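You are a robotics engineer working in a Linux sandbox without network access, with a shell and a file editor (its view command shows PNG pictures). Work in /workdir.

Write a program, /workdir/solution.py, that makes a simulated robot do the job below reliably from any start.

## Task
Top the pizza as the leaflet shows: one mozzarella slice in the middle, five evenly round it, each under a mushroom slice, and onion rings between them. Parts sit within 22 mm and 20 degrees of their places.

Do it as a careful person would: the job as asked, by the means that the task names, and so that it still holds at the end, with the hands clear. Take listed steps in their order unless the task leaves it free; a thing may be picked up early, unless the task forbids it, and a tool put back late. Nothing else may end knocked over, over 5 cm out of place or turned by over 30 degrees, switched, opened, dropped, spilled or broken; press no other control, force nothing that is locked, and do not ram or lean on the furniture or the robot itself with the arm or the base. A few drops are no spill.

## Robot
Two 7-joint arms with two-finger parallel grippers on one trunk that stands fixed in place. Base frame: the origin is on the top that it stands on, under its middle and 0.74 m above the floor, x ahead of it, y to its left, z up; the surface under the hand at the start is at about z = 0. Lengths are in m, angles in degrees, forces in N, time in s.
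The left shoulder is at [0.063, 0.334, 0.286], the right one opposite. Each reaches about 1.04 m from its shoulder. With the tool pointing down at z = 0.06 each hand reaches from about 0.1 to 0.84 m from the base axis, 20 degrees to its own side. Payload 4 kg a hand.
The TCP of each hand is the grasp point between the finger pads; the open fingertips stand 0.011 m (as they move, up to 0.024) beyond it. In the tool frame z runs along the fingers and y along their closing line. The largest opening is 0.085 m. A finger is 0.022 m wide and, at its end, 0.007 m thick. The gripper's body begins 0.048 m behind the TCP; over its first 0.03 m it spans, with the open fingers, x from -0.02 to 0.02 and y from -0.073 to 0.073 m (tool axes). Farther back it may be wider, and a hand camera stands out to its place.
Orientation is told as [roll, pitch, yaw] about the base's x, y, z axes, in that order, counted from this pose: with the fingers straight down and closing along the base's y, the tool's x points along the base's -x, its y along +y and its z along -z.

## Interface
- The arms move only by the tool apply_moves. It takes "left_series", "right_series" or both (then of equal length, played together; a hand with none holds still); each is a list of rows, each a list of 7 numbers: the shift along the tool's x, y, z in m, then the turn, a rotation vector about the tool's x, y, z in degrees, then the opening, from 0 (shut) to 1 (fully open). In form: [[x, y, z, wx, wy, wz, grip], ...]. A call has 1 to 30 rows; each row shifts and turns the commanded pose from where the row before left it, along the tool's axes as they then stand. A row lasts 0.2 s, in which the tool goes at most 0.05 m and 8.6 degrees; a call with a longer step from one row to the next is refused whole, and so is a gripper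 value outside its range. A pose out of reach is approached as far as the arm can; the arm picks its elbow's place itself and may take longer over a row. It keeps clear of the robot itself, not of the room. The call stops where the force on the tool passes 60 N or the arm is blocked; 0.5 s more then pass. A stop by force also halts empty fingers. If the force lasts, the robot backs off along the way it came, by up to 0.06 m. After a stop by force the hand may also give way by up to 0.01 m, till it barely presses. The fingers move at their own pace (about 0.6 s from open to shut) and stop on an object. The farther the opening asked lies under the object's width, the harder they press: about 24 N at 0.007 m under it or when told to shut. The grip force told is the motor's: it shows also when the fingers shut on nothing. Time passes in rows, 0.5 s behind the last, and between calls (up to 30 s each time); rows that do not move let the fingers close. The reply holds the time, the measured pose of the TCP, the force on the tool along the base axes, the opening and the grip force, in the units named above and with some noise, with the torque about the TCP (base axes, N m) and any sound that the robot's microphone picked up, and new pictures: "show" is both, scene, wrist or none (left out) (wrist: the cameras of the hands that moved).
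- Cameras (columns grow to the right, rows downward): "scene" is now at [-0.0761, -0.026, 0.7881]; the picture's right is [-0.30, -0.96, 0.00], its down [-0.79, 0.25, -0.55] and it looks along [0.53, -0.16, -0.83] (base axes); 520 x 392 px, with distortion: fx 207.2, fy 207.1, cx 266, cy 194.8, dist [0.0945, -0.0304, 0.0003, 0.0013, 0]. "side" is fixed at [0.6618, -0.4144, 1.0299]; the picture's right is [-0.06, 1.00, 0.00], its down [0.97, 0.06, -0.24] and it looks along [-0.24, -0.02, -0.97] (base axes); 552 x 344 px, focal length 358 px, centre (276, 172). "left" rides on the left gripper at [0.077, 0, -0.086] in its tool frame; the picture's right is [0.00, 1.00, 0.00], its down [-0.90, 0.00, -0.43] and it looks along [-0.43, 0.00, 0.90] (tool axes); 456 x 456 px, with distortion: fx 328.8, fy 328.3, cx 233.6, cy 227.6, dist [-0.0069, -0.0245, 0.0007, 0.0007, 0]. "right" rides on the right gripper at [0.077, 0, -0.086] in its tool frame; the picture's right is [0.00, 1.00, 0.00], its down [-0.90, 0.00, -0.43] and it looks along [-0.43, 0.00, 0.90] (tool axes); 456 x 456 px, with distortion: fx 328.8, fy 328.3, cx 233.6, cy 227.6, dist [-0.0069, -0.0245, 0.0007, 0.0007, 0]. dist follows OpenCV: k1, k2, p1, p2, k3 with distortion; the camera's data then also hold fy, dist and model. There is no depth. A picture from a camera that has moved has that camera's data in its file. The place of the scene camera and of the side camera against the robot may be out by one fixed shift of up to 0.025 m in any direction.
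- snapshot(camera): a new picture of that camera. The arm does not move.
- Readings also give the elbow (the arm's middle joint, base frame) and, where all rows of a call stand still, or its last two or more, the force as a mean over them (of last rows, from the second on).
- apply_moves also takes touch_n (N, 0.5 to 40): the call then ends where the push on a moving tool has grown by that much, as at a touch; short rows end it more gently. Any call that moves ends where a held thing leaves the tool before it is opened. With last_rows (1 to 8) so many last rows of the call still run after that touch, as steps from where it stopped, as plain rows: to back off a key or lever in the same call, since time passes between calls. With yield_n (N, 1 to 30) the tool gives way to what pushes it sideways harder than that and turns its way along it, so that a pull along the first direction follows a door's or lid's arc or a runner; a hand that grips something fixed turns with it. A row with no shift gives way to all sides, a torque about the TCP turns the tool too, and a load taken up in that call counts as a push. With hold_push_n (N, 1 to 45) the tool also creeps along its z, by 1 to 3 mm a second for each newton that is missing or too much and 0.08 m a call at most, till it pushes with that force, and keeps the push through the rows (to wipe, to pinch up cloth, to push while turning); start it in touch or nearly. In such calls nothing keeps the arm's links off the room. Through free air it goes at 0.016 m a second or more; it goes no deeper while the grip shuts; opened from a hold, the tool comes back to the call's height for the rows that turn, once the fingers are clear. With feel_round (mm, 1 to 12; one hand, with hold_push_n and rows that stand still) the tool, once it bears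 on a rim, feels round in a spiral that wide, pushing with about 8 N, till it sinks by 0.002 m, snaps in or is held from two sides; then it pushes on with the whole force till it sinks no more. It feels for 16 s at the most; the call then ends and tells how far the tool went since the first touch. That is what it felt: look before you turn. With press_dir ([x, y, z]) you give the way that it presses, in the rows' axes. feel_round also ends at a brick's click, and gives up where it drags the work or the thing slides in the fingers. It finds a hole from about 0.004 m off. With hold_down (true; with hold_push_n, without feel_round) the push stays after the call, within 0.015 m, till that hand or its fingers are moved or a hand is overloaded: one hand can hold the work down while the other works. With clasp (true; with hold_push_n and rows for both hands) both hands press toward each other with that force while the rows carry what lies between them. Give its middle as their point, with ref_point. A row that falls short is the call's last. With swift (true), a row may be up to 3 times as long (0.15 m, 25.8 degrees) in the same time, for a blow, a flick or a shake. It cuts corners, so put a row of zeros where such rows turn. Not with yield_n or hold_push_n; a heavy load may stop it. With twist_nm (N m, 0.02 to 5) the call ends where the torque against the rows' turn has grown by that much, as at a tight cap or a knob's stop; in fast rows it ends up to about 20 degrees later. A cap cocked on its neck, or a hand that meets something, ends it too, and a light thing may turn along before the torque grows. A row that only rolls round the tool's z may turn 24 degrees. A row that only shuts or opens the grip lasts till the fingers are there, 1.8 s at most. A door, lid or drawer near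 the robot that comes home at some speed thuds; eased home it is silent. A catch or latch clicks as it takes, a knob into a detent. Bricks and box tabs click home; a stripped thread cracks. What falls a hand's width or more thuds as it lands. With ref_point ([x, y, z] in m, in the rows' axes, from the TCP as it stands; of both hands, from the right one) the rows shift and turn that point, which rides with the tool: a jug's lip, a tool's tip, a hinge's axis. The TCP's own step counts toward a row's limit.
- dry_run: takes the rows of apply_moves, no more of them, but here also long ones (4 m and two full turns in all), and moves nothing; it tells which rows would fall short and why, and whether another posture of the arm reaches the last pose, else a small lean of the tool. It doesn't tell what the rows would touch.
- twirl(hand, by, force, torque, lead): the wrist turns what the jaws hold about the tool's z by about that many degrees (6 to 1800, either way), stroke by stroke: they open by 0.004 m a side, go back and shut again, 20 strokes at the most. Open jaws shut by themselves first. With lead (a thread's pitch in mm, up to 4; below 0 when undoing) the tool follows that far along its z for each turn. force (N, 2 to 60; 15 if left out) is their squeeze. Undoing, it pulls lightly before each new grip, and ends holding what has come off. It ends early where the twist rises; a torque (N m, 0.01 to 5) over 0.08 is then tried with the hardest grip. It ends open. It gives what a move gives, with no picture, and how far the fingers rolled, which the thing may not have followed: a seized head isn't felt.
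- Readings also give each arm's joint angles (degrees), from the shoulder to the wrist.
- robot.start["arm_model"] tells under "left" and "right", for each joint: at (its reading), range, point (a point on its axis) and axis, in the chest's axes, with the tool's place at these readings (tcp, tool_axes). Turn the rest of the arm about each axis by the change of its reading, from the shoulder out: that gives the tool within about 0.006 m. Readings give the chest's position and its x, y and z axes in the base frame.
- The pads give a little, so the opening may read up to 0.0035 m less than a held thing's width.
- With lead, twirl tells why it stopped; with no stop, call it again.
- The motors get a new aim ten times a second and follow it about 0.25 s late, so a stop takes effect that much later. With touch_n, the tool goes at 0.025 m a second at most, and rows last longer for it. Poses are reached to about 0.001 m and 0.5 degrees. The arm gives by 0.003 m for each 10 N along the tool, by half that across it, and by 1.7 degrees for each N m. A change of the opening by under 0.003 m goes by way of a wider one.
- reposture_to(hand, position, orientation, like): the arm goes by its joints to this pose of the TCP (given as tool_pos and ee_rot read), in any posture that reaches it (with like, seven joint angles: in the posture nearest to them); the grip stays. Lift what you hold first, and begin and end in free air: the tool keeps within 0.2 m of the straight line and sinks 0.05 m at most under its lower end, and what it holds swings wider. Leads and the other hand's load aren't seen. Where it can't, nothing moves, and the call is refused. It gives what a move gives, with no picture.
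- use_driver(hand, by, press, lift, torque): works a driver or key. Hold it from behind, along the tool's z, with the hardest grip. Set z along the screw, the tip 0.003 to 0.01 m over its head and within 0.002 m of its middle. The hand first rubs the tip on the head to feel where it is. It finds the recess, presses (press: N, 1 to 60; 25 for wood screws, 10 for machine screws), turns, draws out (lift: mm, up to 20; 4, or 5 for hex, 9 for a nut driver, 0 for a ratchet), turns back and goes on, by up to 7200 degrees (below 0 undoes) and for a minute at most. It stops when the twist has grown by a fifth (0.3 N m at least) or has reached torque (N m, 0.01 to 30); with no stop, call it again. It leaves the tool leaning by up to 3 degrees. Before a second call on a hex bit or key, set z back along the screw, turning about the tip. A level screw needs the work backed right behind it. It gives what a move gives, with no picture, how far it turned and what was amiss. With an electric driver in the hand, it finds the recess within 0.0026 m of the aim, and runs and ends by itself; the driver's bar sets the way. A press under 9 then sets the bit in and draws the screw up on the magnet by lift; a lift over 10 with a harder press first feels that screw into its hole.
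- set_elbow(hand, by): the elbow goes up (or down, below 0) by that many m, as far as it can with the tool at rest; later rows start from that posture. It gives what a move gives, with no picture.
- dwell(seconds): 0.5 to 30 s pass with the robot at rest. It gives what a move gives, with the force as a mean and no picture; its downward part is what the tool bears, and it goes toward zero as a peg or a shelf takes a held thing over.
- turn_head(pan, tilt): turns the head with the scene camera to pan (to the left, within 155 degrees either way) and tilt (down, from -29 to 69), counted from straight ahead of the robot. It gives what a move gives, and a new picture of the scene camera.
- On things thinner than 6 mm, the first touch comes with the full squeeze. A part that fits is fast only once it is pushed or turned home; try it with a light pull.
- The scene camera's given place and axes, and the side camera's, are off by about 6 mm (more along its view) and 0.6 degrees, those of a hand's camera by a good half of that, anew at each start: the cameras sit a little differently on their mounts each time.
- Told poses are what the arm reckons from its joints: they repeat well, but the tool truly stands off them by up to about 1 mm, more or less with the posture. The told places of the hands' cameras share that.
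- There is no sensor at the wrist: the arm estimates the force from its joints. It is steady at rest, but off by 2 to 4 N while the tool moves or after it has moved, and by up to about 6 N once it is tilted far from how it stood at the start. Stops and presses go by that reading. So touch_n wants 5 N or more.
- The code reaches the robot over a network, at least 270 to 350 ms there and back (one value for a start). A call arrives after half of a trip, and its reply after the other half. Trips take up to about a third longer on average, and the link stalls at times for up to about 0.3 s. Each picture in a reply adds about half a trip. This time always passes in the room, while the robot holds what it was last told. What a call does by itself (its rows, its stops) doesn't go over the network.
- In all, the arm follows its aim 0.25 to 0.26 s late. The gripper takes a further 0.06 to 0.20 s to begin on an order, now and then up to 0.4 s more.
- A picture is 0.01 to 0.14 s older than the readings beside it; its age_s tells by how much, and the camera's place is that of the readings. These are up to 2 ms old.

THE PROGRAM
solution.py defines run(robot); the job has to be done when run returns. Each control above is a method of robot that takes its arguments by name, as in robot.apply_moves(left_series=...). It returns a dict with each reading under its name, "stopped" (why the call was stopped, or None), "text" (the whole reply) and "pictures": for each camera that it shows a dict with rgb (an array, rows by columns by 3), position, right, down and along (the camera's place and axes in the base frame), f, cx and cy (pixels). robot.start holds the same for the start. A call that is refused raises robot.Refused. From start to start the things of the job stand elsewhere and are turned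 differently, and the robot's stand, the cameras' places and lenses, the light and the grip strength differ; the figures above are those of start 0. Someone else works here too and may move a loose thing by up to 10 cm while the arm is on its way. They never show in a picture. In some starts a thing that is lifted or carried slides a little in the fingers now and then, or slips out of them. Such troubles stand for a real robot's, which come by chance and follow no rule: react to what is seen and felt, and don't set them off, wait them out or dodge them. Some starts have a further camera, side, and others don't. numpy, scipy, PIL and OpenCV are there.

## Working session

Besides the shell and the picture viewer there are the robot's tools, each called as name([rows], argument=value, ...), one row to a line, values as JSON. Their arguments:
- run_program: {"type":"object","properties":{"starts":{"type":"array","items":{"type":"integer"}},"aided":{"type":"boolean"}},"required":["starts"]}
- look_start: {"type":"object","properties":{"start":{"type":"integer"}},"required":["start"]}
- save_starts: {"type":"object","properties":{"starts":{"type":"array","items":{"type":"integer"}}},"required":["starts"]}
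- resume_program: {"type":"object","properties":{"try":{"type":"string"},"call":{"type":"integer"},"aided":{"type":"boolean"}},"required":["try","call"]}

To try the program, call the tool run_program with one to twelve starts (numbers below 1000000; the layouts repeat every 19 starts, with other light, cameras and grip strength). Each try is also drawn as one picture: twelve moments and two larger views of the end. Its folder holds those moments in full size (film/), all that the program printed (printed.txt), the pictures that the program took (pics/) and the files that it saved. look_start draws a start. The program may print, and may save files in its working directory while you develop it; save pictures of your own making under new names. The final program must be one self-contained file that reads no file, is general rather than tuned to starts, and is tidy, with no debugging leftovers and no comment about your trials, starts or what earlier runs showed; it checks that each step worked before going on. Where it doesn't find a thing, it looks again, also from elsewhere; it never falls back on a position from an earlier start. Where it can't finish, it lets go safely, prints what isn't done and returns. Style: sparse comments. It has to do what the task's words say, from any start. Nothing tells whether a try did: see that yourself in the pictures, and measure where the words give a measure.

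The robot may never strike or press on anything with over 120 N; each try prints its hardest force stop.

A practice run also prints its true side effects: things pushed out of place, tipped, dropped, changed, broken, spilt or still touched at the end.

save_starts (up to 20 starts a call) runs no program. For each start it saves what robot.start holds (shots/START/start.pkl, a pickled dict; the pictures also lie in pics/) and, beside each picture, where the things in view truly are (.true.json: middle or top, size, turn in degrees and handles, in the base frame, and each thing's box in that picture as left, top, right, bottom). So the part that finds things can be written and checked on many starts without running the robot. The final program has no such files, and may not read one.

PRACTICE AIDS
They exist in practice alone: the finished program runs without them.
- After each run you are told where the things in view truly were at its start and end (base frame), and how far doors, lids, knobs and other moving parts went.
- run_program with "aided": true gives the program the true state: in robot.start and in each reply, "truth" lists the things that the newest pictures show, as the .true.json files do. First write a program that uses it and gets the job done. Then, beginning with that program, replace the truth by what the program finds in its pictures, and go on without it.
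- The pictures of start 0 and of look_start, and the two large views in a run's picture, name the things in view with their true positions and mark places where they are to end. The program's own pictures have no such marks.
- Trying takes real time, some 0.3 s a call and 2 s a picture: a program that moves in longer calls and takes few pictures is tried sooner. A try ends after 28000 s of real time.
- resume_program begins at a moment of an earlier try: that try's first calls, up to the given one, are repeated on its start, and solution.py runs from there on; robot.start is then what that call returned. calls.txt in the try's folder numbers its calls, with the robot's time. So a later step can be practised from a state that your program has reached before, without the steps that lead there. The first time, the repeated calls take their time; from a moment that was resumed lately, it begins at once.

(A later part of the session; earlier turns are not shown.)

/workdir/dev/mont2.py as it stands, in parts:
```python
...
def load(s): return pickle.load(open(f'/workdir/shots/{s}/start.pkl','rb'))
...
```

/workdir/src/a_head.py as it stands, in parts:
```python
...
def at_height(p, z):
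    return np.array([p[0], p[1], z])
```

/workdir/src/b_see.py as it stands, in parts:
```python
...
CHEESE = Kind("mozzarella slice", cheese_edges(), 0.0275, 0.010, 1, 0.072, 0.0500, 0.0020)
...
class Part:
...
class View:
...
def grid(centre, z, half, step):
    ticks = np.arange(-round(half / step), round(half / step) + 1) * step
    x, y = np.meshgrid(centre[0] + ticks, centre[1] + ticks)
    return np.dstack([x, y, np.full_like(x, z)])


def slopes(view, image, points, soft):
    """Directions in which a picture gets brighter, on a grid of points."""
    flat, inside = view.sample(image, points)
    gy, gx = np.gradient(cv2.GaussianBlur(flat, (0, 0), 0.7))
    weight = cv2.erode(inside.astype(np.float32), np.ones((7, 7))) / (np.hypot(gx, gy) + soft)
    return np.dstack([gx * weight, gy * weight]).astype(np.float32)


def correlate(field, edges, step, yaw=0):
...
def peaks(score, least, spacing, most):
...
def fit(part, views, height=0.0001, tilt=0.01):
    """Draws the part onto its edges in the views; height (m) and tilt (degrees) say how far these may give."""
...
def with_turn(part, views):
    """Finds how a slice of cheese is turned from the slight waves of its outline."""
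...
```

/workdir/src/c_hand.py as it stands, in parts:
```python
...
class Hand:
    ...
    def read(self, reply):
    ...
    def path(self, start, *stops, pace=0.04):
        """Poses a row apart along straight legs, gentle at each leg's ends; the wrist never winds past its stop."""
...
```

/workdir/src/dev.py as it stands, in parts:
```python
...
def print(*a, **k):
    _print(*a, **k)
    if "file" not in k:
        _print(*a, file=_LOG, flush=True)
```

View /workdir/runs/010_start6/film.png

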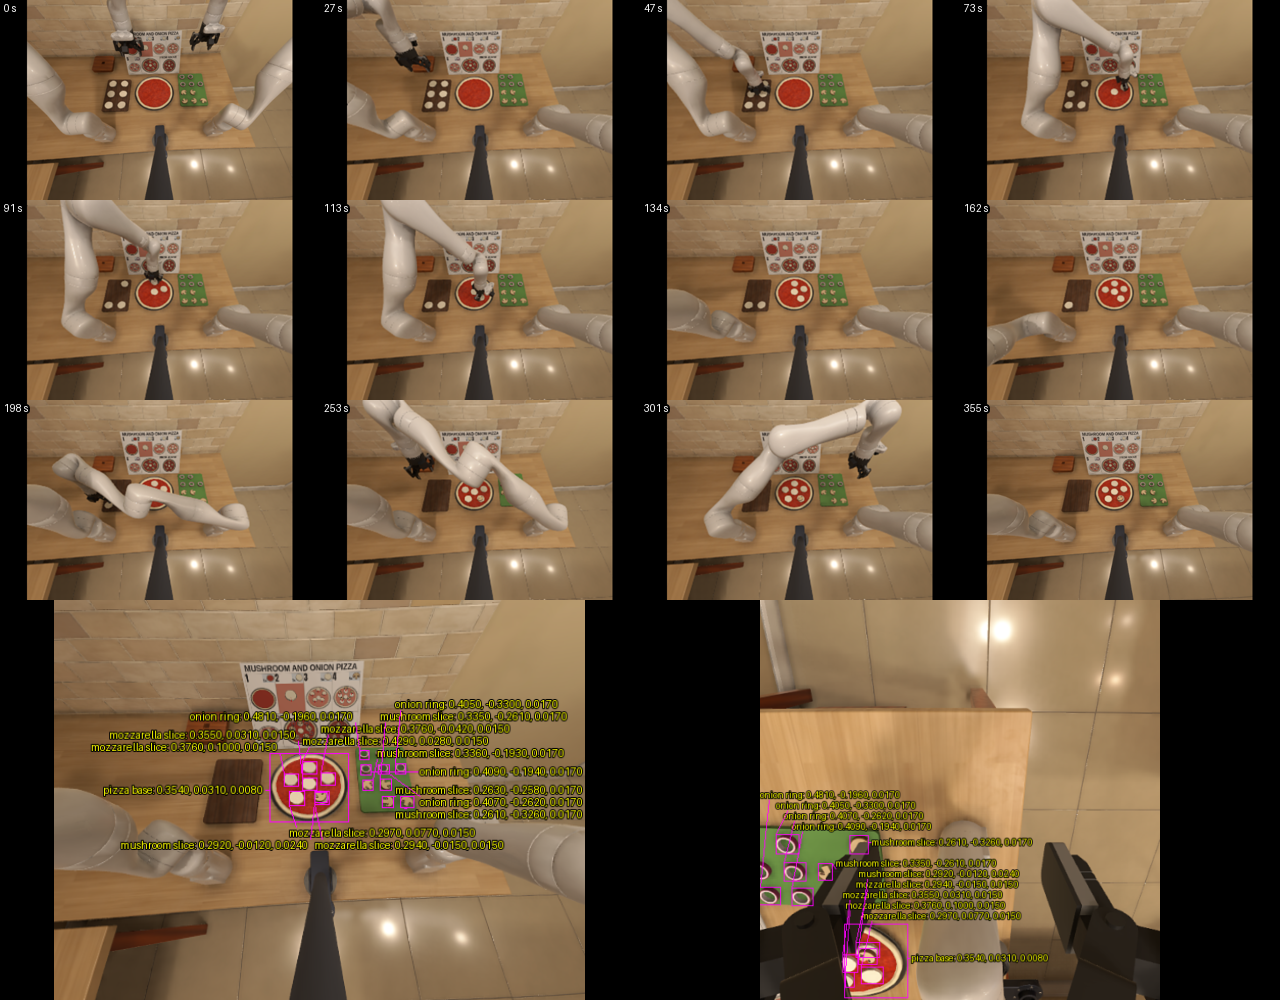

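```bash
cd /workdir && cut -c1-260 runs/010_start6/log.txt | head -220
```

```text
left at [ 18. 572. 400.] tw 0 miss [-0.3  0.1  0.1] 0.2 q [-85.1, -9.9, 11.9, 98.1, 1.9, 91.7, -3.0] el [0.05 0.26 0.7 ] t 11.4
right at [  57. -574.  400.] tw 0 miss [-0.7  0.2 -0.5] 0.3 q [-169.7, 32.2, -123.9, 96.7, 26.7, 101.4, -43.5] el [-0.16 -0.35  0.64] t 21.9
left at [361. 316. 270.] tw 0 miss [ 0.2 -0.7 -0.1] 0.2 q [-40.1, 4.5, -45.2, 110.6, 3.5, 66.5, -2.7] el [0.08 0.35 0.71] t 27.5
PIC 0
   mozzarella slice [(439, 349, 22, 12, 0.96), (254, 265, 22, 168, 0.92), (345, 262, 22, -45, 0.95), (256, 354, 22, 115, 0.94), (348, 352, 22, -111, 0.95), (437, 260, 22, 87, 0.96)]
   mushroom slice []
   onion ring []
left at [348. 352. 132.] tw 40 miss [-0.5 -0.1 -0.3] 0.2 q [-31.9, 17.1, -32.9, 128.8, 14.8, 37.6, -54.9] el [0.16 0.4  0.69] t 31.1
PIC 1
left at [348. 352. 172.] tw 120 miss [ 0.   0.1 -0.1] 0.2 q [-18.4, 9.4, -15.6, 125.4, 3.4, 45.4, -122.5] el [0.12 0.36 0.7 ] t 34.9
PIC 2
calibration [0.07 1.24 0.69 0.08 0.12 0.06] 12 rms 0.18
   mozzarella slice [(440, 348, 22, 13, 0.96), (255, 264, 22, 168, 0.91), (346, 262, 22, -45, 0.95), (257, 354, 22, 114, 0.94), (349, 351, 22, -110, 0.95), (438, 259, 22, 87, 0.96)]
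   mushroom slice []
   onion ring []
left at [366.  39. 240.] tw 120 miss [ 0.1 -0.5 -0.4] 0.3 q [18.1, 23.4, -35.9, 94.9, 14.8, 66.7, -133.8] el [0.22 0.29 0.67] t 39.4
PIC 3
pizza [354.4  32.1  10. ] share 1.00
   mozzarella slice []
   mushroom slice []
   onion ring []
PLAN left mozzarella slice [346. 262.  22.] slot 0 0 twist 15 0 lean 0.0 0.0 cost 0.2
left at [346. 262.  53.] tw 15 miss [-0.6 -0.6 -0.9] 0.4 q [-15.2, 33.7, -38.2, 132.9, 47.2, 27.7, -62.1] el [0.28 0.4  0.64] t 44.5
PIC 4
   hover [-0.7  2.1  0.1] -9.5 score 0.94 free dz 2.3 tilt 0.9
left at [345. 264.  34.] tw 14 miss [-0.9 -0.8 -0.8] 0.3 q [-12.2, 36.2, -34.0, 133.9, 53.2, 24.1, -67.4] el [0.3  0.39 0.63] t 46.5
   grip 0.0536 10.1
left at [354.  32.  57.] tw 0 miss [-0.1 -1.  -0.9] 0.3 q [12.9, 48.0, -50.7, 109.6, 50.7, 48.1, -45.7] el [0.36 0.27 0.57] t 51.1
   carried 0.0536 10.0
PIC 5
   in hand [-0.3 -0.1 -0. ] -1.8 score 0.80 free dz -0.9 tilt 3.3 sc 0.89
   sauce edge 29 of 29
left at [354.  32.  32.] tw 12 miss [-0.2 -0.9 -0.8] 0.2 q [16.2, 48.7, -44.9, 110.4, 51.0, 43.3, -57.3] el [0.36 0.25 0.57] t 53.4
   set 0.0536 9.7
left at [354.  32. 240.] tw 12 miss [-0.3 -0.6 -0.4] 0.2 q [4.8, 31.8, -62.9, 95.4, 29.8, 71.4, -39.9] el [0.28 0.32 0.65] t 57.4
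PIC 6
pizza [354.3  30.7  10. ] share 0.93
   mozzarella slice [(355, 31, 20, -86, 0.93)]
   mushroom slice []
   onion ring []
PLAN left mozzarella slice [440. 348.  22.] slot 1 288 twist 26 -26 lean 0.0 0.0 cost 0.6
left at [440. 348.  53.] tw 26 miss [-1.2  0.  -0.9] 0.3 q [-4.2, 33.2, -1.6, 118.3, 1.4, 28.7, -25.8] el [0.29 0.35 0.64] t 65.0
PIC 7
   hover [-1.7  0.5  0.1] 8.4 score 0.93 free dz 2.6 tilt 1.4
left at [438. 349.  34.] tw 26 miss [-0.5 -0.7 -1.4] 0.3 q [-4.1, 35.9, -1.4, 119.1, 1.4, 25.3, -25.8] el [0.3  0.35 0.63] t 66.9
   grip 0.0531 10.0
left at [376. -41.  56.] tw -26 miss [ 0.2 -1.4 -1.1] 0.2 q [33.3, 45.0, -25.8, 96.1, 25.8, 44.7, 4.6] el [0.31 0.17 0.58] t 72.9
   carried 0.0531 10.3
PIC 8
   in hand [-0.8 -0.4 -0. ] 3.7 score 0.80 free dz 0.5 tilt 0.9 sc 0.76
   sauce edge 43 of 43
left at [376. -41.  32.] tw -38 miss [ 0.1 -0.5 -0.6] 0.3 q [32.8, 48.0, -27.2, 96.7, 30.2, 42.8, 12.8] el [0.32 0.17 0.57] t 75.1
   set 0.0531 9.7
left at [354.  31. 240.] tw -38 miss [ 0.2 -1.  -0.4] 0.1 q [19.2, 23.3, -37.0, 95.5, 15.2, 66.3, 23.9] el [0.22 0.28 0.67] t 78.9
PIC 9
pizza [353.8  29.9  10. ] share 0.99
   mozzarella slice [(355, 30, 20, -89, 0.95), (377, -44, 20, -102, 0.95)]
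   mushroom slice []
   onion ring []
PLAN left mozzarella slice [349. 351.  22.] slot 1 0 twist -38 24 lean 0.0 0.0 cost 0.7
left at [349. 351.  53.] tw -38 miss [-1.  -1.1 -1.3] 0.2 q [-13.0, 27.9, -11.2, 134.5, 15.8, 18.8, 23.3] el [0.25 0.38 0.66] t 83.7
PIC 10
   hover [-0.6  1.2  0.1] -10.2 score 0.93 free dz 2.7 tilt 1.4
left at [348. 352.  34.] tw -38 miss [-0.6 -0.9 -1. ] 0.2 q [-11.2, 31.1, -8.6, 135.4, 17.3, 14.4, 22.2] el [0.27 0.38 0.65] t 85.6
   grip 0.0531 9.6
left at [429.  29.  56.] tw 24 miss [ 0.1 -1.2 -0.8] 0.3 q [36.7, 40.8, -4.0, 99.1, 4.2, 40.2, -27.4] el [0.28 0.17 0.6 ] t 91.0
   carried 0.0531 9.6
PIC 11
   in hand [-0.8  0.1 -0. ] -7.8 score 0.66 free dz 0.2 tilt 2.9 sc 0.64
   sauce edge 56 of 56
left at [429.  29.  32.] tw 42 miss [-0.3 -0.9 -0.9] 0.1 q [39.7, 43.3, 0.9, 99.8, -0.9, 37.0, -40.6] el [0.28 0.15 0.59] t 93.5
   set 0.0531 9.7
left at [354.  30. 240.] tw 42 miss [-0.5 -0.5 -0.9] 0.3 q [44.4, 18.9, -1.4, 96.7, 0.5, 64.3, -42.0] el [0.16 0.24 0.68] t 97.3
PIC 12
pizza [355.   30.2  10. ] share 0.93
   mozzarella slice [(431, 27, 20, -76, 0.95), (355, 30, 20, -83, 0.93), (377, -44, 20, -101, 0.93)]
   mushroom slice []
   onion ring []
PLAN left mozzarella slice [438. 259.  22.] slot 1 216 twist 68 -65 lean 0.0 0.0 cost 1.7
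left at [438. 259.  53.] tw 68 miss [-0.9 -0.6 -1.4] 0.2 q [19.4, 33.6, 12.5, 118.3, -14.4, 29.4, -53.4] el [0.28 0.26 0.64] t 102.6
PIC 13
   hover [-1.5  0.9  0. ] -5.8 score 0.93 free dz 2.1 tilt 1.3
left at [436. 260.  34.] tw 68 miss [-0.7 -1.  -1.2] 0.2 q [18.5, 36.1, 11.3, 119.1, -15.4, 26.1, -52.4] el [0.3  0.26 0.63] t 104.6
   grip 0.0527 9.9
left at [294. -13.  56.] tw -65 miss [ 0.4 -1.3 -1.3] 0.4 q [34.3, 40.5, -31.6, 110.4, 33.2, 38.5, 33.9] el [0.29 0.18 0.61] t 112.6
   carried 0.0527 10.2
PIC 14
   in hand [-0.6 -0.6 -0.1] 8.3 score 0.78 free dz 0.1 tilt 2.7 sc 0.78
   sauce edge 57 of 57
left at [294. -12.  31.] tw -67 miss [ 0.4 -1.2 -1.3] 0.5 q [35.4, 43.1, -29.7, 111.4, 36.2, 35.1, 33.9] el [0.3  0.17 0.6 ] t 114.8
   set 0.0527 10.2
left at [355.  30. 240.] tw -67 miss [ 0.1 -1.4 -1.3] 0.1 q [16.6, 24.5, -41.3, 95.3, 17.3, 66.8, 51.0] el [0.23 0.29 0.67] t 118.6
PIC 15
pizza [353.2  30.2  10. ] share 0.97
   mozzarella slice [(430, 28, 20, 132, 0.95), (354, 30, 20, -89, 0.96), (376, -44, 20, -95, 0.96), (293, -17, 20, -96, 0.94)]
   mushroom slice []
   onion ring []
left at [ 18. 572. 400.] tw 0 miss [-1.  -1.9 -1.5] 0.4 q [-70.2, -11.3, 23.1, 98.9, 4.5, 91.6, -7.4] el [0.03 0.26 0.7 ] t 129.2
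dry run: right hand would fall short: row 5, 6, 7, 8, 9, 10, 11, 12, 13, 14, 15, 16, 17, 18, 19, 20, 21, 22, 23, 24, 25, 26, 27, 28, 29 (row 5: the arm would meet the robot's body; short by 0.007 m and 4.0 degrees; another posture of the arm reaches the last p
dry run: right hand would fall short: row 4, 5, 6, 7, 8, 9, 10, 11, 12, 13, 14, 15, 16, 17, 18, 19, 20, 21, 22, 23, 24, 25, 26, 27, 28 (row 4: the arm would meet the robot's body; short by 0.005 m and 2.0 degrees; another posture of the arm reaches the last po
dry run: right hand would fall short: row 6, 7, 8, 9, 10, 11, 12, 13, 14, 15, 16, 17, 18, 19, 20, 21, 22, 23, 24, 25, 26, 27, 28, 29, 30 (row 6: the arm would meet the robot's body; short by 0.007 m and 5.0 degrees; another posture of the arm reaches the last 
dry run: right hand would fall short: row 5, 6, 7, 8, 9, 10, 11, 12, 13, 14, 15, 16, 17, 18, 19, 20, 21, 22, 23, 24, 25, 26, 27, 28 (row 5: the arm would meet the robot's body; short by 0.033 m and 21.0 degrees; another posture of the arm reaches the last pose
dry run: right hand would fall short: row 5, 6, 7, 8, 9, 10, 11, 12, 13, 14, 15, 16, 17, 18, 19, 20 (row 5: the arm would meet the robot's body; short by 0.023 m and 22.0 degrees; another posture of the arm reaches the last pose)
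dry run: right hand would fall short: row 4, 5, 6, 7, 8, 9, 10, 11, 12, 13, 14, 15, 16, 17, 18, 19, 20, 21, 22, 23, 24, 25, 26, 27 (row 4: the arm would meet the robot's body; short by 0.032 m and 15.0 degrees; another posture of the arm reaches the last pose)
right at [  57. -574.  400.] tw 0 miss [-0.2 -0.1 -0.6] 0.3 q [-172.2, 30.3, -123.2, 96.7, 25.3, 100.1, -40.5] el [-0.15 -0.34  0.65] t 133.2
PLAN left mozzarella slice [255. 264.  22.] slot 1 72 twist -7 110 lean 7.2 7.2 cost 4.5
left at [257. 263.  54.] tw -7 miss [-1.5 -1.1 -0.4] 0.4 q [0.7, 27.5, -24.0, 141.5, 28.2, 23.2, -22.5] el [0.25 0.33 0.66] t 140.1
PIC 16
   hover [0.6 2.2 0. ] 10.1 score 0.93 free dz 2.0 tilt 0.6
left at [258. 266.  35.] tw -8 miss [-0.9 -0.4 -0.9] 0.2 q [3.6, 31.0, -18.9, 142.6, 32.1, 17.8, -24.7] el [0.27 0.32 0.65] t 142.1
   grip 0.0531 10.6
left at [378. 104.  58.] tw 110 miss [-1.1 -1.1 -1.1] 0.4 q [27.0, 32.6, -4.0, 119.4, -11.1, 25.7, -94.3] el [0.26 0.23 0.64] t 147.8
   carried 0.0531 9.4
PIC 17
   in hand: NOT SEEN
   sauce edge 47 of 48
left at [378. 103.  33.] tw 100 miss [-1.3 -0.9 -0.5] 0.3 q [24.8, 36.6, -6.8, 118.8, -8.2, 23.5, -86.6] el [0.29 0.23 0.62] t 150.1
   set 0.0531 9.7
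left at [353.  30. 240.] tw 100 miss [-2.  -1.1 -0.3] 0.3 q [40.9, 18.8, -6.6, 96.8, 2.5, 64.3, -101.9] el [0.17 0.25 0.68] t 153.9
PIC 18
pizza [355.   31.8  10. ] share 0.91
   mozzarella slice [(431, 28, 20, -80, 0.95), (355, 31, 20, -87, 0.94), (378, -44, 20, 48, 0.91), (377, 101, 20, -92, 0.95), (293, -16, 20, -100, 0.89)]
   mushroom slice []
   onion ring []
left at [ 18. 572. 400.] tw 0 miss [ 1.2  0.2 -0.2] 0.3 q [6.4, -39.0, 48.8, 99.1, 29.6, 106.8, -55.3] el [-0.2   0.37  0.62] t 164.8
dry run: right hand would fall short: row 5, 6, 7, 8, 9, 10, 11, 12, 13, 14, 15, 16, 17, 18, 19, 20, 21, 22, 23 (row 5: the arm would meet the robot's body; short by 0.02 m and 20.0 degrees; another posture of the arm reaches the last pose)
dry run: right hand would fall short: row 4, 5, 6, 7, 8, 9, 10, 11, 12, 13, 14, 15, 16, 17, 18, 19, 20, 21, 22 (row 4: the arm would meet the robot's body; short by 0.036 m and 33.0 degrees; another posture of the arm reaches the last pose)
dry run: right hand would fall short: row 4, 5, 6, 7, 8, 9, 10, 11, 12, 13, 14, 15, 16, 17, 18, 19, 20, 21, 22, 23 (row 4: the arm would meet the robot's body; short by 0.009 m and 6.0 degrees; another posture of the arm reaches the last pose)
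dry run: right hand would fall short: row 5, 6, 7, 8, 9, 10, 11, 12, 13, 14, 15, 16, 17, 18, 19, 20, 21, 22, 23 (row 5: the arm would meet the robot's body; short by 0.036 m and 35.0 degrees; another posture of the arm reaches the last pose)
dry run: right hand would fall short: row 6, 7, 8 (row 6: the arm would meet the robot's body; short by 0.015 m and 18.0 degrees; another posture of the arm reaches the last pose)
PLAN right mozzarella slice [257. 354.  22.] slot 1 144 twist 55 -136 lean 1.2 1.2 cost 5.3
right at [249. 324. 268.] tw 0 miss [-1.2 -0.   0.7] 0.1 q [-100.3, -53.3, -148.8, 32.2, -26.1, 91.3, 10.2] el [0.1  0.01 0.53] t 181.4
PIC 19
   mozzarella slice [(257, 355, 22, 105, 0.96)]
   mushroom slice []
   onion ring []
right at [255. 349. 132.] tw 40 miss [-0.6 -0.2  0.2] 0.1 q [-100.6, -65.0, -148.3, 32.2, -29.2, 83.8, 50.9] el [0.11 0.05 0.46] t 184.7
PIC 20
right at [254. 344. 172.] tw 120 miss [-0.7  0.1 -0.2] 0.4 q [-100.7, -61.7, -149.7, 31.9, -26.8, 85.9, 130.2] el [0.11 0.04 0.48] t 188.5
PIC 21
   mozzarella slice [(257, 355, 22, 106, 0.96)]
   mushroom slice []
   onion ring []
PLAN right mozzarella slice [257. 355.  22.] slot 1 144 twist -148 29 lean 1.5 1.5 cost 3.7
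right at [257. 355.  53.] tw -148 miss [-0.8  0.  -1.2] 0.2 q [-96.6, -76.1, -121.7, 30.0, -56.2, 86.0, -132.5] el [0.09 0.08 0.38] t 200.7
PIC 22
   hover [ 2.6  0.6 -0. ] 0.4 score 0.96 free dz 0.2 tilt 0.9
right at [259. 355.  34.] tw -148 miss [-1.4 -0.3 -1.6] 0.2 q [-96.1, -77.2, -121.8, 32.1, -57.0, 83.4, -131.2] el [0.09 0.08 0.37] t 202.7
   grip 0.0536 10.2
right at [295.  77.  57.] tw 29 miss [-0.8  0.1 -1.4] 0.2 q [-104.1, -43.9, -150.5, 98.2, -27.6, 47.0, 55.5] el [ 0.12 -0.04  0.59] t 210.3
   carried 0.0536 10.3
PIC 23
   in hand [ 0.4 -2.3  0.1] 3.4 score 0.75 free dz -1.3 tilt 1.8 sc 0.82
   sauce edge 60 of 60
right at [297.  77.  32.] tw 26 miss [-1.5  0.3 -1.1] 0.4 q [-104.6, -46.6, -150.7, 98.9, -30.5, 44.4, 54.4] el [ 0.12 -0.03  0.57] t 212.5
   set 0.0536 9.8
right at [355.  32. 240.] tw 26 miss [-2.  -1.  -1.4] 0.2 q [-106.1, -28.9, -139.8, 87.2, -19.2, 71.0, 45.2] el [ 0.1  -0.13  0.65] t 216.3
PIC 24
pizza [352.4  32.3  10. ] share 0.94
   mozzarella slice [(428, 29, 20, -82, 0.95), (353, 31, 20, -89, 0.94), (374, -42, 20, -108, 0.86), (375, 101, 20, -94, 0.95), (291, -15, 20, 52, 0.89), (295, 78, 20, -91, 0.93)]
   mushroom slice []
   onion ring []
right at [ 361. -263.  270.] tw 25 miss [-0.1  0.4 -0.5] 0.2 q [-116.7, -7.2, -119.6, 109.6, -6.8, 67.1, 38.1] el [ 0.07 -0.27  0.7 ] t 219.9
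PIC 25
   mozzarella slice []
   mushroom slice [(336, -191, 21, -50, 0.93), (261, -324, 21, -117, 0.91), (334, -258, 21, 16, 0.92), (264, -189, 21, 109, 0.92), (262, -257, 21, 176, 0.91)]
   onion ring [(406, -260, 22, -9, 0.95), (478, -262, 22, 2, 0.96), (408, -193, 22, 3, 0.95), (404, -328, 22, 0, 0.95)]
right at [ 334. -258.  131.] tw -40 miss [ 0.3  0.2 -0.3] 0.1 q [-119.3, -24.6, -114.9, 129.2, -32.6, 44.7, 2.0] el [ 0.14 -0.16  0.67] t 223.7
PIC 26
right at [ 334. -258.  171.] tw -120 miss [ 0.5  0.7 -0.7] 0.2 q [-105.1, -37.1, -86.4, 125.0, -41.5, 64.7, -64.4] el [ 0.12 -0.08  0.62] t 227.5
PIC 27
calibration [ 0.64  1.43  0.68  0.01 -0.16 -0.03] 25 rms 0.10
   mozzarella slice []
   mushroom slice [(262, -325, 21, -117, 0.91), (337, -192, 21, -50, 0.93), (265, -190, 21, 109, 0.92), (335, -260, 21, 16, 0.92), (263, -258, 21, 176, 0.9)]
   onion ring [(405, -329, 22, -9, 0.95), (478, -264, 22, 8, 0.96), (406, -262, 22, -3, 0.95), (408, -194, 22, -3, 0.95)]
PLAN right mushroom slice [ 265. -190.   21.] slot 2 216 twist -16 -19 lean 0.0 0.0 cost 0.1
right at [ 265. -190.   54.] tw -16 miss [ 0.6  0.6 -0.5] 0.2 q [-122.1, -28.5, -141.9, 141.1, -48.7, 23.2, 41.8] el [ 0.15 -0.15  0.65] t 236.5
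PIC 28
   hover [0.3 0.7 0. ] -0.5 score 0.94 free dz 1.2 tilt 0.3
right at [ 265. -189.   36.] tw -16 miss [ 0.3  0.1 -0.6] 0.2 q [-127.3, -31.2, -148.3, 142.1, -57.2, 19.1, 49.2] el [ 0.18 -0.14  0.64] t 238.5
   grip 0.042 7.5
right at [291. -11.  59.] tw -19 miss [ 0.7  0.3 -0.6] 0.2 q [-102.2, -38.8, -141.0, 114.6, -37.8, 39.8, 20.3] el [ 0.1  -0.07  0.61] t 242.9
   carried 0.042 7.0
PIC 29
   in hand [ 0.4 -1.   0. ] 0.1 score 0.77 free dz -5.2 tilt 4.6 sc 0.93
   sauce edge 17 of 17
right at [292. -12.  44.] tw -19 miss [ 0.4  0.5 -0.4] 0.3 q [-103.4, -40.4, -142.4, 115.2, -39.9, 37.8, 22.1] el [ 0.11 -0.06  0.6 ] t 245.1
   set 0.042 7.6
right at [352.  32. 240.] tw -19 miss [ 0.6  0.4 -0.1] 0.3 q [-101.3, -31.2, -131.3, 86.6, -23.8, 73.0, 5.1] el [ 0.09 -0.11  0.64] t 248.7
PIC 30
pizza [353.1  31.4  10. ] share 0.96
   mozzarella slice [(428, 28, 20, -82, 0.95), (354, 31, 20, -84, 0.93), (375, -43, 20, -114, 0.89), (375, 100, 20, -91, 0.93), (292, -16, 20, 143, 0.63)]
   mushroom slice [(291, -11, 29, 125, 0.91)]
   onion ring []
right at [339. 285. 269.] tw -19 miss [ 0.7  0.5 -0.1] 0.4 q [-107.0, -54.6, -139.6, 31.4, -34.0, 94.2, -6.7] el [0.15 0.01 0.53] t 252.6
PIC 31
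   mozzarella slice []
   mushroom slice []
   onion ring []
right at [339. 285. 269.] tw 40 miss [0.9 0.3 0.1] 0.1 q [-108.4, -53.6, -146.9, 31.9, -27.7, 92.6, 50.8] el [ 0.15 -0.    0.53] t 256.8
PIC 32
   mozzarella slice []
   mushroom slice []
   onion ring []
right at [354. 248. 270.] tw 40 miss [ 0.5  0.5 -0.2] 0.3 q [-111.5, -53.3, -148.4, 31.6, -25.6, 97.7, 50.5] el [ 0.17 -0.01  0.53] t 259.3
PIC 33
   mozzarella slice [(377, 98, 20, 54, 0.87)]
   mushroom slice []
   onion ring []
right at [ 350. -189.  270.] tw 40 miss [ 0.   0.3 -0.7] 0.1 q [-105.0, -10.2, -119.0, 107.6, -9.7, 67.8, 55.6] el [ 0.07 -0.25  0.7 ] t 263.8
PIC 34
   mozzarella slice [(375, -43, 20, -114, 0.89)]
   mushroom slice [(337, -192, 21, -50, 0.92), (335, -259, 21, 16, 0.92), (261, -326, 21, -118, 0.92), (263, -258, 21, 175, 0.88)]
   onion ring [(480, -196, 22, -2, 0.96), (407, -261, 22, -13, 0.95), (478, -263, 22, -14, 0.95), (405, -329, 22, 12, 0.95), (408, -194, 22, -9, 0.95)]
right at [200. 189. 270.] tw 0 miss [ 1.1  0.8 -0.4] 0.3 q [-85.6, -38.5, -135.8, 66.5, -25.7, 84.6, 20.5] el [ 0.02 -0.07  0.61] t 268.0
PIC 35
   mozzarella slice [(354, 30, 20, 60, 0.91), (297, 76, 20, 61, 0.91)]
   mushroom slice []
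   onion ring []
right at [ 195. -122.  270.] tw 0 miss [ 1.2  0.6 -0.7] 0.1 q [-66.3, 6.9, -125.2, 117.7, 6.3, 66.3, -4.6] el [ 0.06 -0.38  0.7 ] t 271.8
```

```bash
cd /workdir && cat > dev/sheet.py <<'E'
import sys,pickle,numpy as np,cv2
from PIL import Image
run=sys.argv[1]; ids=[int(a) for a in sys.argv[2:]]
K=pickle.load(open(f'/workdir/runs/{run}/kept.pkl','rb'))
ims=[]
for i in ids:
    im=np.ascontiguousarray(K[i]['rgb']).copy()
    im=cv2.resize(im,(456,456)) if im.shape[:2]!=(456,456) else im
    cv2.putText(im,str(i),(5,20),0,0.7,(0,255,255),2); ims.append(im)
n=3
while len(ims)%n: ims.append(ims[0]*0)
Image.fromarray(np.vstack([np.hstack(ims[i:i+n]) for i in range(0,len(ims),n)])).save('/tmp/sheet.png')
E
python3 dev/sheet.py 010_start6 30 17 11 29 28 16; ls runs/010_start6
```

```text
calls.txt
film
film.png
kept.pkl
log.txt
pics
printed.txt
solution.py
```

View /tmp/sheet.png

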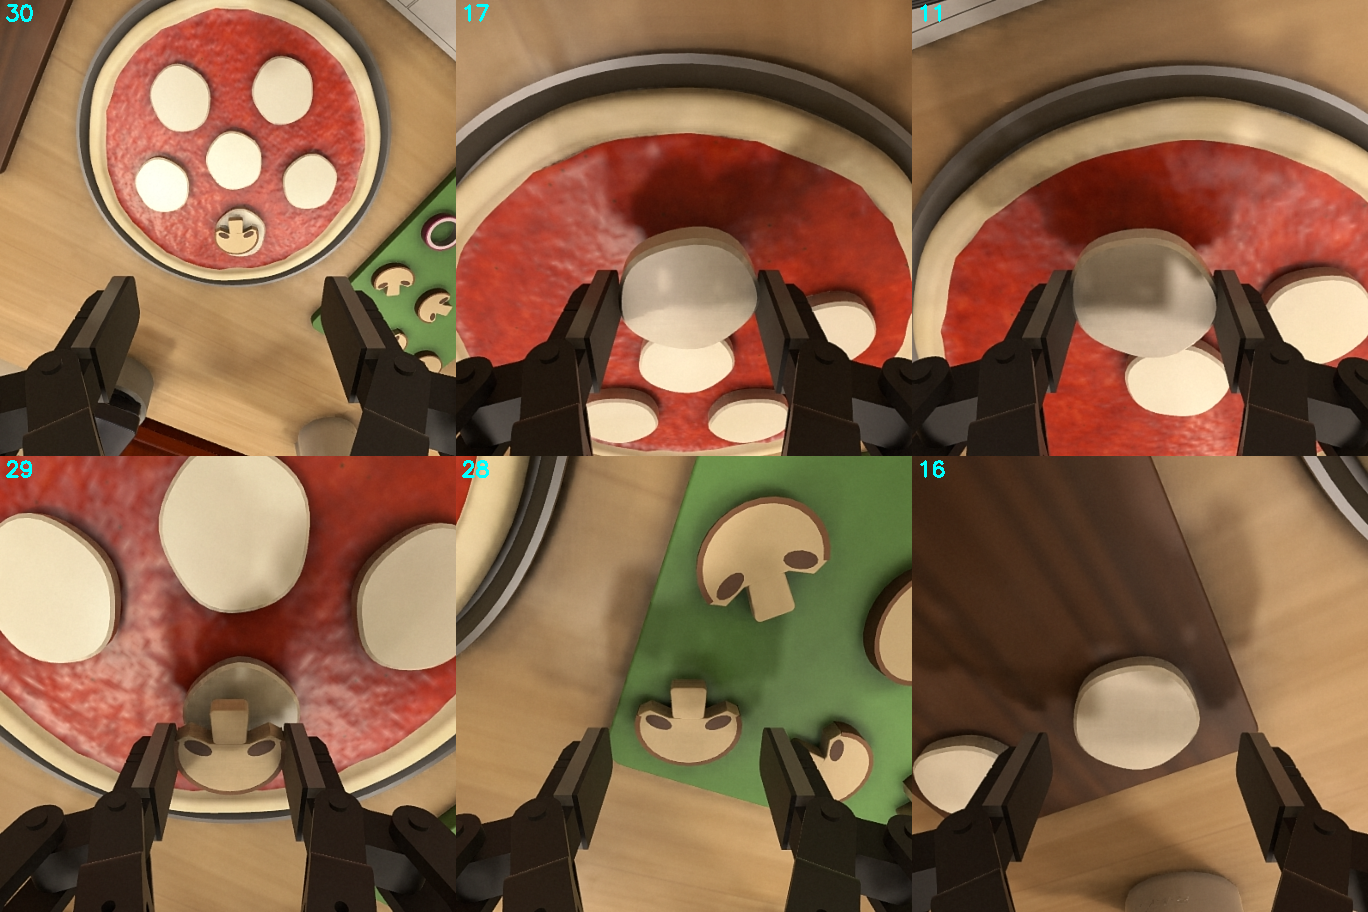

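```bash
cd /workdir && cat > dev/load.py <<'E'
import sys,pickle,numpy as np,cv2,types
S=types.ModuleType('S'); sys.modules['S']=S
exec(''.join(open(f'/workdir/src/{n}.py').read() for n in ('a_head','b_see','c_hand','d_job')),S.__dict__)
S.LOG=lambda *a:None; S.KEEP=lambda *a:None
def kept(run): return pickle.load(open(f'/workdir/runs/{run}/kept.pkl','rb'))
def view(k): return S.View(k,k['tool'][1],k['mount'])
E
cat > /tmp/t.py <<'E'
import sys; sys.path.insert(0,'/workdir/dev')
from load import *
K=kept('010_start6'); v=view(K[30]); c=np.array([.353,.031,.01])
step=.0012; pts=S.grid(c,.019,.15+.032,step); f=S.slopes(v,v.light,pts,.025); sc=S.correlate(f,S.CHEESE.edges,step)
for r,cc in S.peaks(sc,.1,15,12):
    p=S.Part(S.CHEESE,S.at_height(pts[r,cc],.023),np.eye(3)); a=S.fit(p,[v]); b=S.with_turn(a,[v])
    p2=S.Part(S.CHEESE,v.position+(b.top-v.position)*(0.02-v.position[2])/(b.top[2]-v.position[2]),b.axes); d=S.fit(p2,[v])
    print((pts[r,cc]*1000).round(),round(sc[r,cc],2),(a.top*1000).round(1),round(a.score,2),(b.top*1000).round(1),round(b.yaw),round(b.score,2),(d.top*1000).round(1),round(d.score,2))
E
python3 /tmp/t.py; sed -n 220,300p runs/010_start6/log.txt | cut -c1-220
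```

```text
[427.  29.  19.] 0.75 [428.   28.2  23. ] 0.65 [428.   28.7  22.9] -81 0.95 [428.2  28.3  20. ] 0.95
[354.  31.  19.] 0.72 [354.   31.1  23. ] 0.7 [354.1  31.4  22.9] -85 0.92 [353.5  31.   19.9] 0.93
[375. -42.  19.] 0.7 [375.9 -42.6  23. ] 0.59 [375.7 -41.9  22.9] 51 0.82 [375.  -42.9  19.9] 0.89
[375. 101.  19.] 0.68 [375.2  99.8  23. ] 0.65 [375.7  99.9  22.9] -92 0.93 [375.3 100.2  20. ] 0.93
[295.  78.  19.] 0.67 [296.5  77.3  23. ] 0.42 [296.5  77.3  22.9] -87 0.74 [295.6  77.5  19.9] 0.74
[293. -15.  19.] 0.58 [294.2 -16.1  23. ] 0.45 [291.8 -14.4  22.9] -151 0.59 [290.7 -15.2  20. ] 0.66
[297. 187.  19.] 0.36 [295.8 184.9  23. ] 0.23 [293.7 184.6  23. ] -3 0.18 [291.1 186.2  20. ] 0.22
[ 418. -124.   19.] 0.35 [ 420.7 -122.4   23. ] 0.38 [ 423.8 -123.1   23. ] 30 0.35 [ 425.3 -124.8   20. ] 0.38
[ 327. -118.   19.] 0.34 [ 327.6 -118.4   23. ] 0.37 [ 328.2 -119.    23. ] -170 0.44 [ 327.9 -121.5   20. ] 0.45
[496. -61.  19.] 0.3 [496.2 -61.   23. ] 0.38 [496.3 -59.1  23. ] 34 0.38 [497.4 -60.4  20. ] 0.38
[ 270. -112.   19.] 0.3 [ 263.2 -112.    23. ] 0.26 [ 261.8 -113.9   23. ] 136 0.24 [ 260.1 -116.1   20. ] 0.22
[ 369. -119.   19.] 0.29 [ 367.9 -120.6   23. ] 0.34 [ 366.  -120.8   23. ] -127 0.38 [ 365.6 -123.1   20. ] 0.38
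right at [ 195. -122.  270.] tw 0 miss [ 1.2  0.6 -0.7] 0.1 q [-66.3, 6.9, -125.2, 117.7, 6.3, 66.3, -4.6] el [ 0.06 -0.38  0.7 ] t 271.8
PIC 36
   mozzarella slice [(354, 30, 20, 60, 0.91), (292, -16, 20, 143, 0.63)]
   mushroom slice [(336, -192, 21, -50, 0.94), (334, -259, 21, 16, 0.92), (262, -258, 21, 176, 0.9), (291, -11, 29, 125, 0.91)]
   onion ring []
right at [133.  35. 270.] tw 0 miss [ 1.   1.3 -0.9] 0.2 q [-66.5, -16.1, -130.8, 100.1, -13.0, 69.7, 17.6] el [-0.   -0.22  0.69] t 274.8
PIC 37
   mozzarella slice [(296, 77, 20, -90, 0.95), (293, -16, 20, -95, 0.9)]
   mushroom slice [(290, -11, 29, 126, 0.91)]
   onion ring []
right at [455. 205. 269.] tw 0 miss [ 1.4  0.5 -1. ] 0.2 q [-118.2, -55.1, -135.7, 31.4, -36.7, 96.5, 13.4] el [ 0.21 -0.02  0.52] t 278.7
PIC 38
   mozzarella slice [(376, 99, 20, -165, 0.61)]
   mushroom slice []
   onion ring []
right at [ 460. -161.  270.] tw 0 miss [ 0.4  1.1 -0.5] 0.0 q [-121.1, -29.0, -119.5, 88.8, -25.7, 77.3, 27.5] el [ 0.16 -0.14  0.65] t 282.6
PIC 39
   mozzarella slice []
   mushroom slice [(337, -191, 21, -50, 0.91), (335, -259, 21, 15, 0.91), (292, -12, 29, 125, 0.9)]
   onion ring [(478, -263, 22, -3, 0.95), (480, -195, 22, 1, 0.95), (407, -261, 22, 25, 0.94), (405, -329, 22, 19, 0.94), (409, -193, 22, 20, 0.94)]
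right at [  57. -574.  400.] tw 0 miss [ 0.6  0.  -0.6] 0.2 q [-159.1, 39.8, -127.6, 96.8, 31.8, 107.2, -55.6] el [-0.19 -0.41  0.61] t 289.9
left at [359. 431. 270.] tw 0 miss [ 0.2 -1.9  0.1] 0.3 q [-45.9, 5.1, -29.3, 109.2, 2.6, 66.4, -1.9] el [0.08 0.36 0.71] t 295.4
PIC 40
   mozzarella slice []
   mushroom slice []
   onion ring []
left at [ 329. -323.  265.] tw 0 miss [-4.  -1.4 -0.9] 0.3 q [57.9, 57.0, -44.2, 32.0, 38.6, 87.3, -11.7] el [0.25 0.04 0.52] t 300.8
PIC 41
   mozzarella slice []
   mushroom slice [(261, -327, 21, -118, 0.92), (335, -260, 21, 16, 0.92), (263, -259, 21, 175, 0.91)]
   onion ring [(407, -262, 22, 0, 0.95), (480, -264, 22, 16, 0.95), (406, -331, 22, 2, 0.95)]
left at [ 74. 318. 270.] tw 0 miss [ 20.5 -47.6  -0.3] 12.8 q [60.9, -36.0, 1.0, 134.6, 0.4, 80.5, 3.0] el [-0.06  0.55  0.63] t 307.5
left at [ 74. 318. 270.] tw 0 miss [ 20.8 -48.1   0. ] 12.7 q [60.9, -35.8, 1.0, 134.5, 0.4, 80.5, 3.0] el [-0.06  0.55  0.63] t 308.7
left at [ 74. 318. 270.] tw 40 miss [ 20.8 -48.1   0. ] 52.1 q [60.6, -35.8, 0.9, 134.5, 0.3, 80.5, 2.6] el [-0.06  0.55  0.63] t 309.8
left at [ 74. 318. 270.] tw -40 miss [ 20.8 -48.1   0. ] 27.9 q [60.7, -35.8, 0.9, 134.5, 0.3, 80.5, 2.6] el [-0.06  0.55  0.63] t 311.0
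left at [ 18. 572. 400.] tw 0 miss [ 210.2 -427.5  -48.7] 147.9 q [54.4, -9.5, 6.0, 106.8, 0.6, 81.4, -0.7] el [0.02 0.39 0.7 ] t 314.7
right at [  66. -247.  270.] tw 0 miss [ -78.5 -151.6  -84.3] 139.3 q [-175.3, 73.3, -141.6, 141.6, 28.3, 99.1, -120.2] el [-0.34 -0.35  0.41] t 318.6
right at [  66. -247.  270.] tw 40 miss [ -78.5 -151.6  -84.3] 99.5 q [-175.3, 73.3, -141.6, 141.6, 28.3, 99.1, -120.2] el [-0.34 -0.35  0.41] t 319.7
right at [  66. -247.  270.] tw -40 miss [ -78.5 -150.6  -84.4] 178.6 q [-175.7, 73.2, -141.7, 141.7, 28.2, 99.0, -120.4] el [-0.34 -0.34  0.41] t 320.9
right at [  66. -247.  270.] tw -80 miss [ -78.4 -165.2  -79.4] 152.1 q [-175.3, 72.0, -137.4, 139.3, 30.6, 98.6, -128.0] el [-0.34 -0.35  0.42] t 323.5
right at [  57. -574.  400.] tw 0 miss [0.9 0.1 0.2] 0.3 q [-144.8, 49.6, -135.3, 96.9, 37.2, 117.5, -73.1] el [-0.21 -0.5   0.56] t 327.3
left at [558. 375. 270.] tw 0 miss [-0.1  0.8 -0.4] 0.4 q [15.2, 30.0, 34.6, 77.4, -16.8, 77.9, 14.7] el [0.27 0.28 0.65] t 332.9
PIC 42
   mozzarella slice []
   mushroom slice []
   onion ring []
left at [ 18. 572. 400.] tw 0 miss [-0.6 -0.4  0. ] 0.2 q [-12.6, -27.4, 51.1, 99.1, 21.2, 98.4, -36.6] el [-0.13  0.3   0.66] t 338.7
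right at [ 548. -318.  270.] tw 0 miss [ 0.6  1.1 -1. ] 0.2 q [-148.2, -36.4, -120.3, 78.0, -31.1, 82.9, 28.3] el [ 0.27 -0.18  0.62] t 346.3
PIC 43
   mozzarella slice []
   mushroom slice []
   onion ring [(481, -196, 22, 20, 0.95), (479, -263, 22, 26, 0.94), (408, -261, 22, 1, 0.94), (405, -329, 22, 1, 0.95), (410, -194, 22, 22, 0.78)]
Not finished: no further mozzarella slice was found
right at [  57. -574.  400.] tw 0 miss [ 1.1 -0.2  0. ] 0.2 q [-167.7, 33.1, -124.3, 96.7, 27.5, 102.2, -45.2] el [-0.16 -0.36  0.64] t 353.5
```

```bash
cd /workdir && sed -n 100,126p runs/010_start6/calls.txt | cut -c1-300; head -c 1500 runs/010_start6/printed.txt; python3 - <<'E'
import pickle
s=pickle.load(open('/workdir/shots/6/start.pkl','rb'))
import pprint; pprint.pprint(s['arm_model']); print(s['text'][:3000])
E
```

```text
100 274.8 s apply_moves
101 278.7 s apply_moves
102 282.6 s apply_moves
103 289.9 s apply_moves
104 291.6 s set_elbow
105 295.4 s apply_moves
106 300.8 s apply_moves
107 307.5 s apply_moves
108 308.7 s apply_moves
109 309.8 s apply_moves
110 311.0 s apply_moves
111 312.5 s apply_moves
112 314.7 s apply_moves
113 317.6 s apply_moves
114 318.6 s apply_moves
115 319.7 s apply_moves
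116 320.9 s apply_moves
117 322.1 s apply_moves
118 323.5 s apply_moves
119 327.3 s apply_moves
120 329.7 s set_elbow
121 332.9 s apply_moves
122 338.7 s apply_moves
123 341.2 s set_elbow
124 346.3 s apply_moves
125 353.5 s apply_moves
126 354.9 s set_elbow
dry run: right hand would fall short: row 5, 6, 7, 8, 9, 10, 11, 12, 13, 14, 15, 16, 17, 18, 19, 20, 21, 22, 23, 24, 25, 26, 27, 28, 29 (row 5: the arm would meet the robot's body; short by 0.007 m and 4.0 degrees; another posture of the arm reaches the last pose)
dry run: right hand would fall short: row 4, 5, 6, 7, 8, 9, 10, 11, 12, 13, 14, 15, 16, 17, 18, 19, 20, 21, 22, 23, 24, 25, 26, 27, 28 (row 4: the arm would meet the robot's body; short by 0.005 m and 2.0 degrees; another posture of the arm reaches the last pose)
dry run: right hand would fall short: row 6, 7, 8, 9, 10, 11, 12, 13, 14, 15, 16, 17, 18, 19, 20, 21, 22, 23, 24, 25, 26, 27, 28, 29, 30 (row 6: the arm would meet the robot's body; short by 0.007 m and 5.0 degrees; another posture of the arm reaches the last pose)
dry run: right hand would fall short: row 5, 6, 7, 8, 9, 10, 11, 12, 13, 14, 15, 16, 17, 18, 19, 20, 21, 22, 23, 24, 25, 26, 27, 28 (row 5: the arm would meet the robot's body; short by 0.033 m and 21.0 degrees; another posture of the arm reaches the last pose)
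dry run: right hand would fall short: row 5, 6, 7, 8, 9, 10, 11, 12, 13, 14, 15, 16, 17, 18, 19, 20 (row 5: the arm would meet the robot's body; short by 0.023 m and 22.0 degrees; another posture of the arm reaches the last pose)
dry run: right hand would fall short: row 4, 5, 6, 7, 8, 9, 10, 11, 12, 13, 14, 15, 16, 17, 18, 19, 20, 21, 22, 23, 24, 25, 26, 27 (row 4: the arm would meet the robot's body; short by 0.032 m and 15.0 degrees; an{'left': {'at': [-1.57, 21.04, -40.11, 87.25, 13.67, 76.76, 140.08],
          'axis': [[0.0, 0.0, -1.0],
                   [-0.0275, 0.9996, 0.0],
                   [0.3589, 0.0099, 0.9333],
                   [0.5801, 0.781, -0.2313],
                   [0.7476, -0.6232, -0.2295],
                   [0.6401, 0.7683, -0.0014],
                   [-0.0012, -0.0008, -1.0]],
          'point': [[0.06, 0.33, -0.1283],
                    [0.0599, 0.3354, 0.0],
                    [0.1352, 0.3438, 0.1964],
                    [0.207, 0.3409, 0.3942],
                    [0.3591, 0.206, 0.3479],
                    [0.4382, 0.1399, 0.3236],
                    [0.4379, 0.1396, 0.1561]],
          'range': [[-175.0, 175.0],
                    [-126.0, 126.0],
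                    [-175.0, 175.0],
                    [2.0, 145.0],
                    [-175.0, 175.0],
                    [-117.0, 117.0],
                    [-175.0, 175.0]],
          'slides': [False, False, False, False, False, False, False],
          'tcp': [0.4377, 0.1395, 0.0141],
          'tool_axes': [[-1.0, -0.0022, 0.0012],
                        [-0.0022, 1.0, -0.0008],
                        [-0.0012, -0.0008, -1.0]]},
 'right': {'at': [-36.02, 37.04, -79.24, 87.95, 36.45, 85.15, 135.84],
           'axis': [[0.0, 0.0, 1.0],
                    [0.5881, 0.8088, 0.0],
                    [-0.4872, 0.3543, -0.7982],
                    [-0.5245, 0.6122, 0.5918],
                    [-0.7153, -0.6938, 0.0838],
                    [-0.6963, 0.7178, -0.0003],
                    [-0.0007, -0.0004, 1.0]],
           'point': [[0.06, -0.33, -0.1283],
                     [0.0568, -0.3343, 0.0],
                     [0.1556, -0.414, 0.168],
                     [0.2547, -0.4847, 0.3397],
                     [0.4005, -0.3362, 0.326],
                     [0.4761, -0.2625, 0.3171],
                     [0.4761, -0.2623, 0.1497]],
           'range': [[-175.0, 175.0],
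                     [-126.0, 126.0],
                     [-175.0, 175.0],
                     [2.0, 145.0],
                     [-175.0, 175.0],
                     [-117.0, 117.0],
                     [-175.0, 175.0]],
           'slides': [False, False, False, False, False, False, False],
           'tcp': [0.4762, -0.2623, 0.0076],
           'tool_axes': [[-1.0, 0.0005, -0.0007],
                         [0.0005, 1.0, 0.0004],
                         [0.0007, 0.0004, -1.0]]}}
clock: 0.0
left_tool_pos: [0.4376, 0.1397, 0.2997]
left_ee_rot: [0.0, 0.1, 0.1]
left_force: [0.0, 0.0, 0.0]
left_ft_torque: [0.0, 0.0, 0.0]
left_width: 0.0853
left_gripper_force: 0.1
left_joint angles: [-1.6, 21.0, -40.1, 87.2, 13.7, 76.8, 140.1]
left_elbow: [0.207, 0.341, 0.68]
right_tool_pos: [0.4764, -0.262, 0.2935]
right_ee_rot: [0.0, 0.0, 0.0]
right_force: [0.0, 0.0, 0.0]
right_ft_torque: [0.0, 0.0, 0.0]
right_width: 0.0853
right_gripper_force: 0.0
right_joint angles: [-36.0, 37.0, -79.2, 87.9, 36.4, 85.2, 135.8]
right_elbow: [0.255, -0.4851, 0.6253]
chest position: [0.0001, 0.0002, 0.2859]
chest axes: [[1.0, 0.0004, 0.0], [-0.0004, 1.0, 0.0], [0.0, 0.0, 1.0]]
head pan, tilt: [-3.0, 63.5]
```

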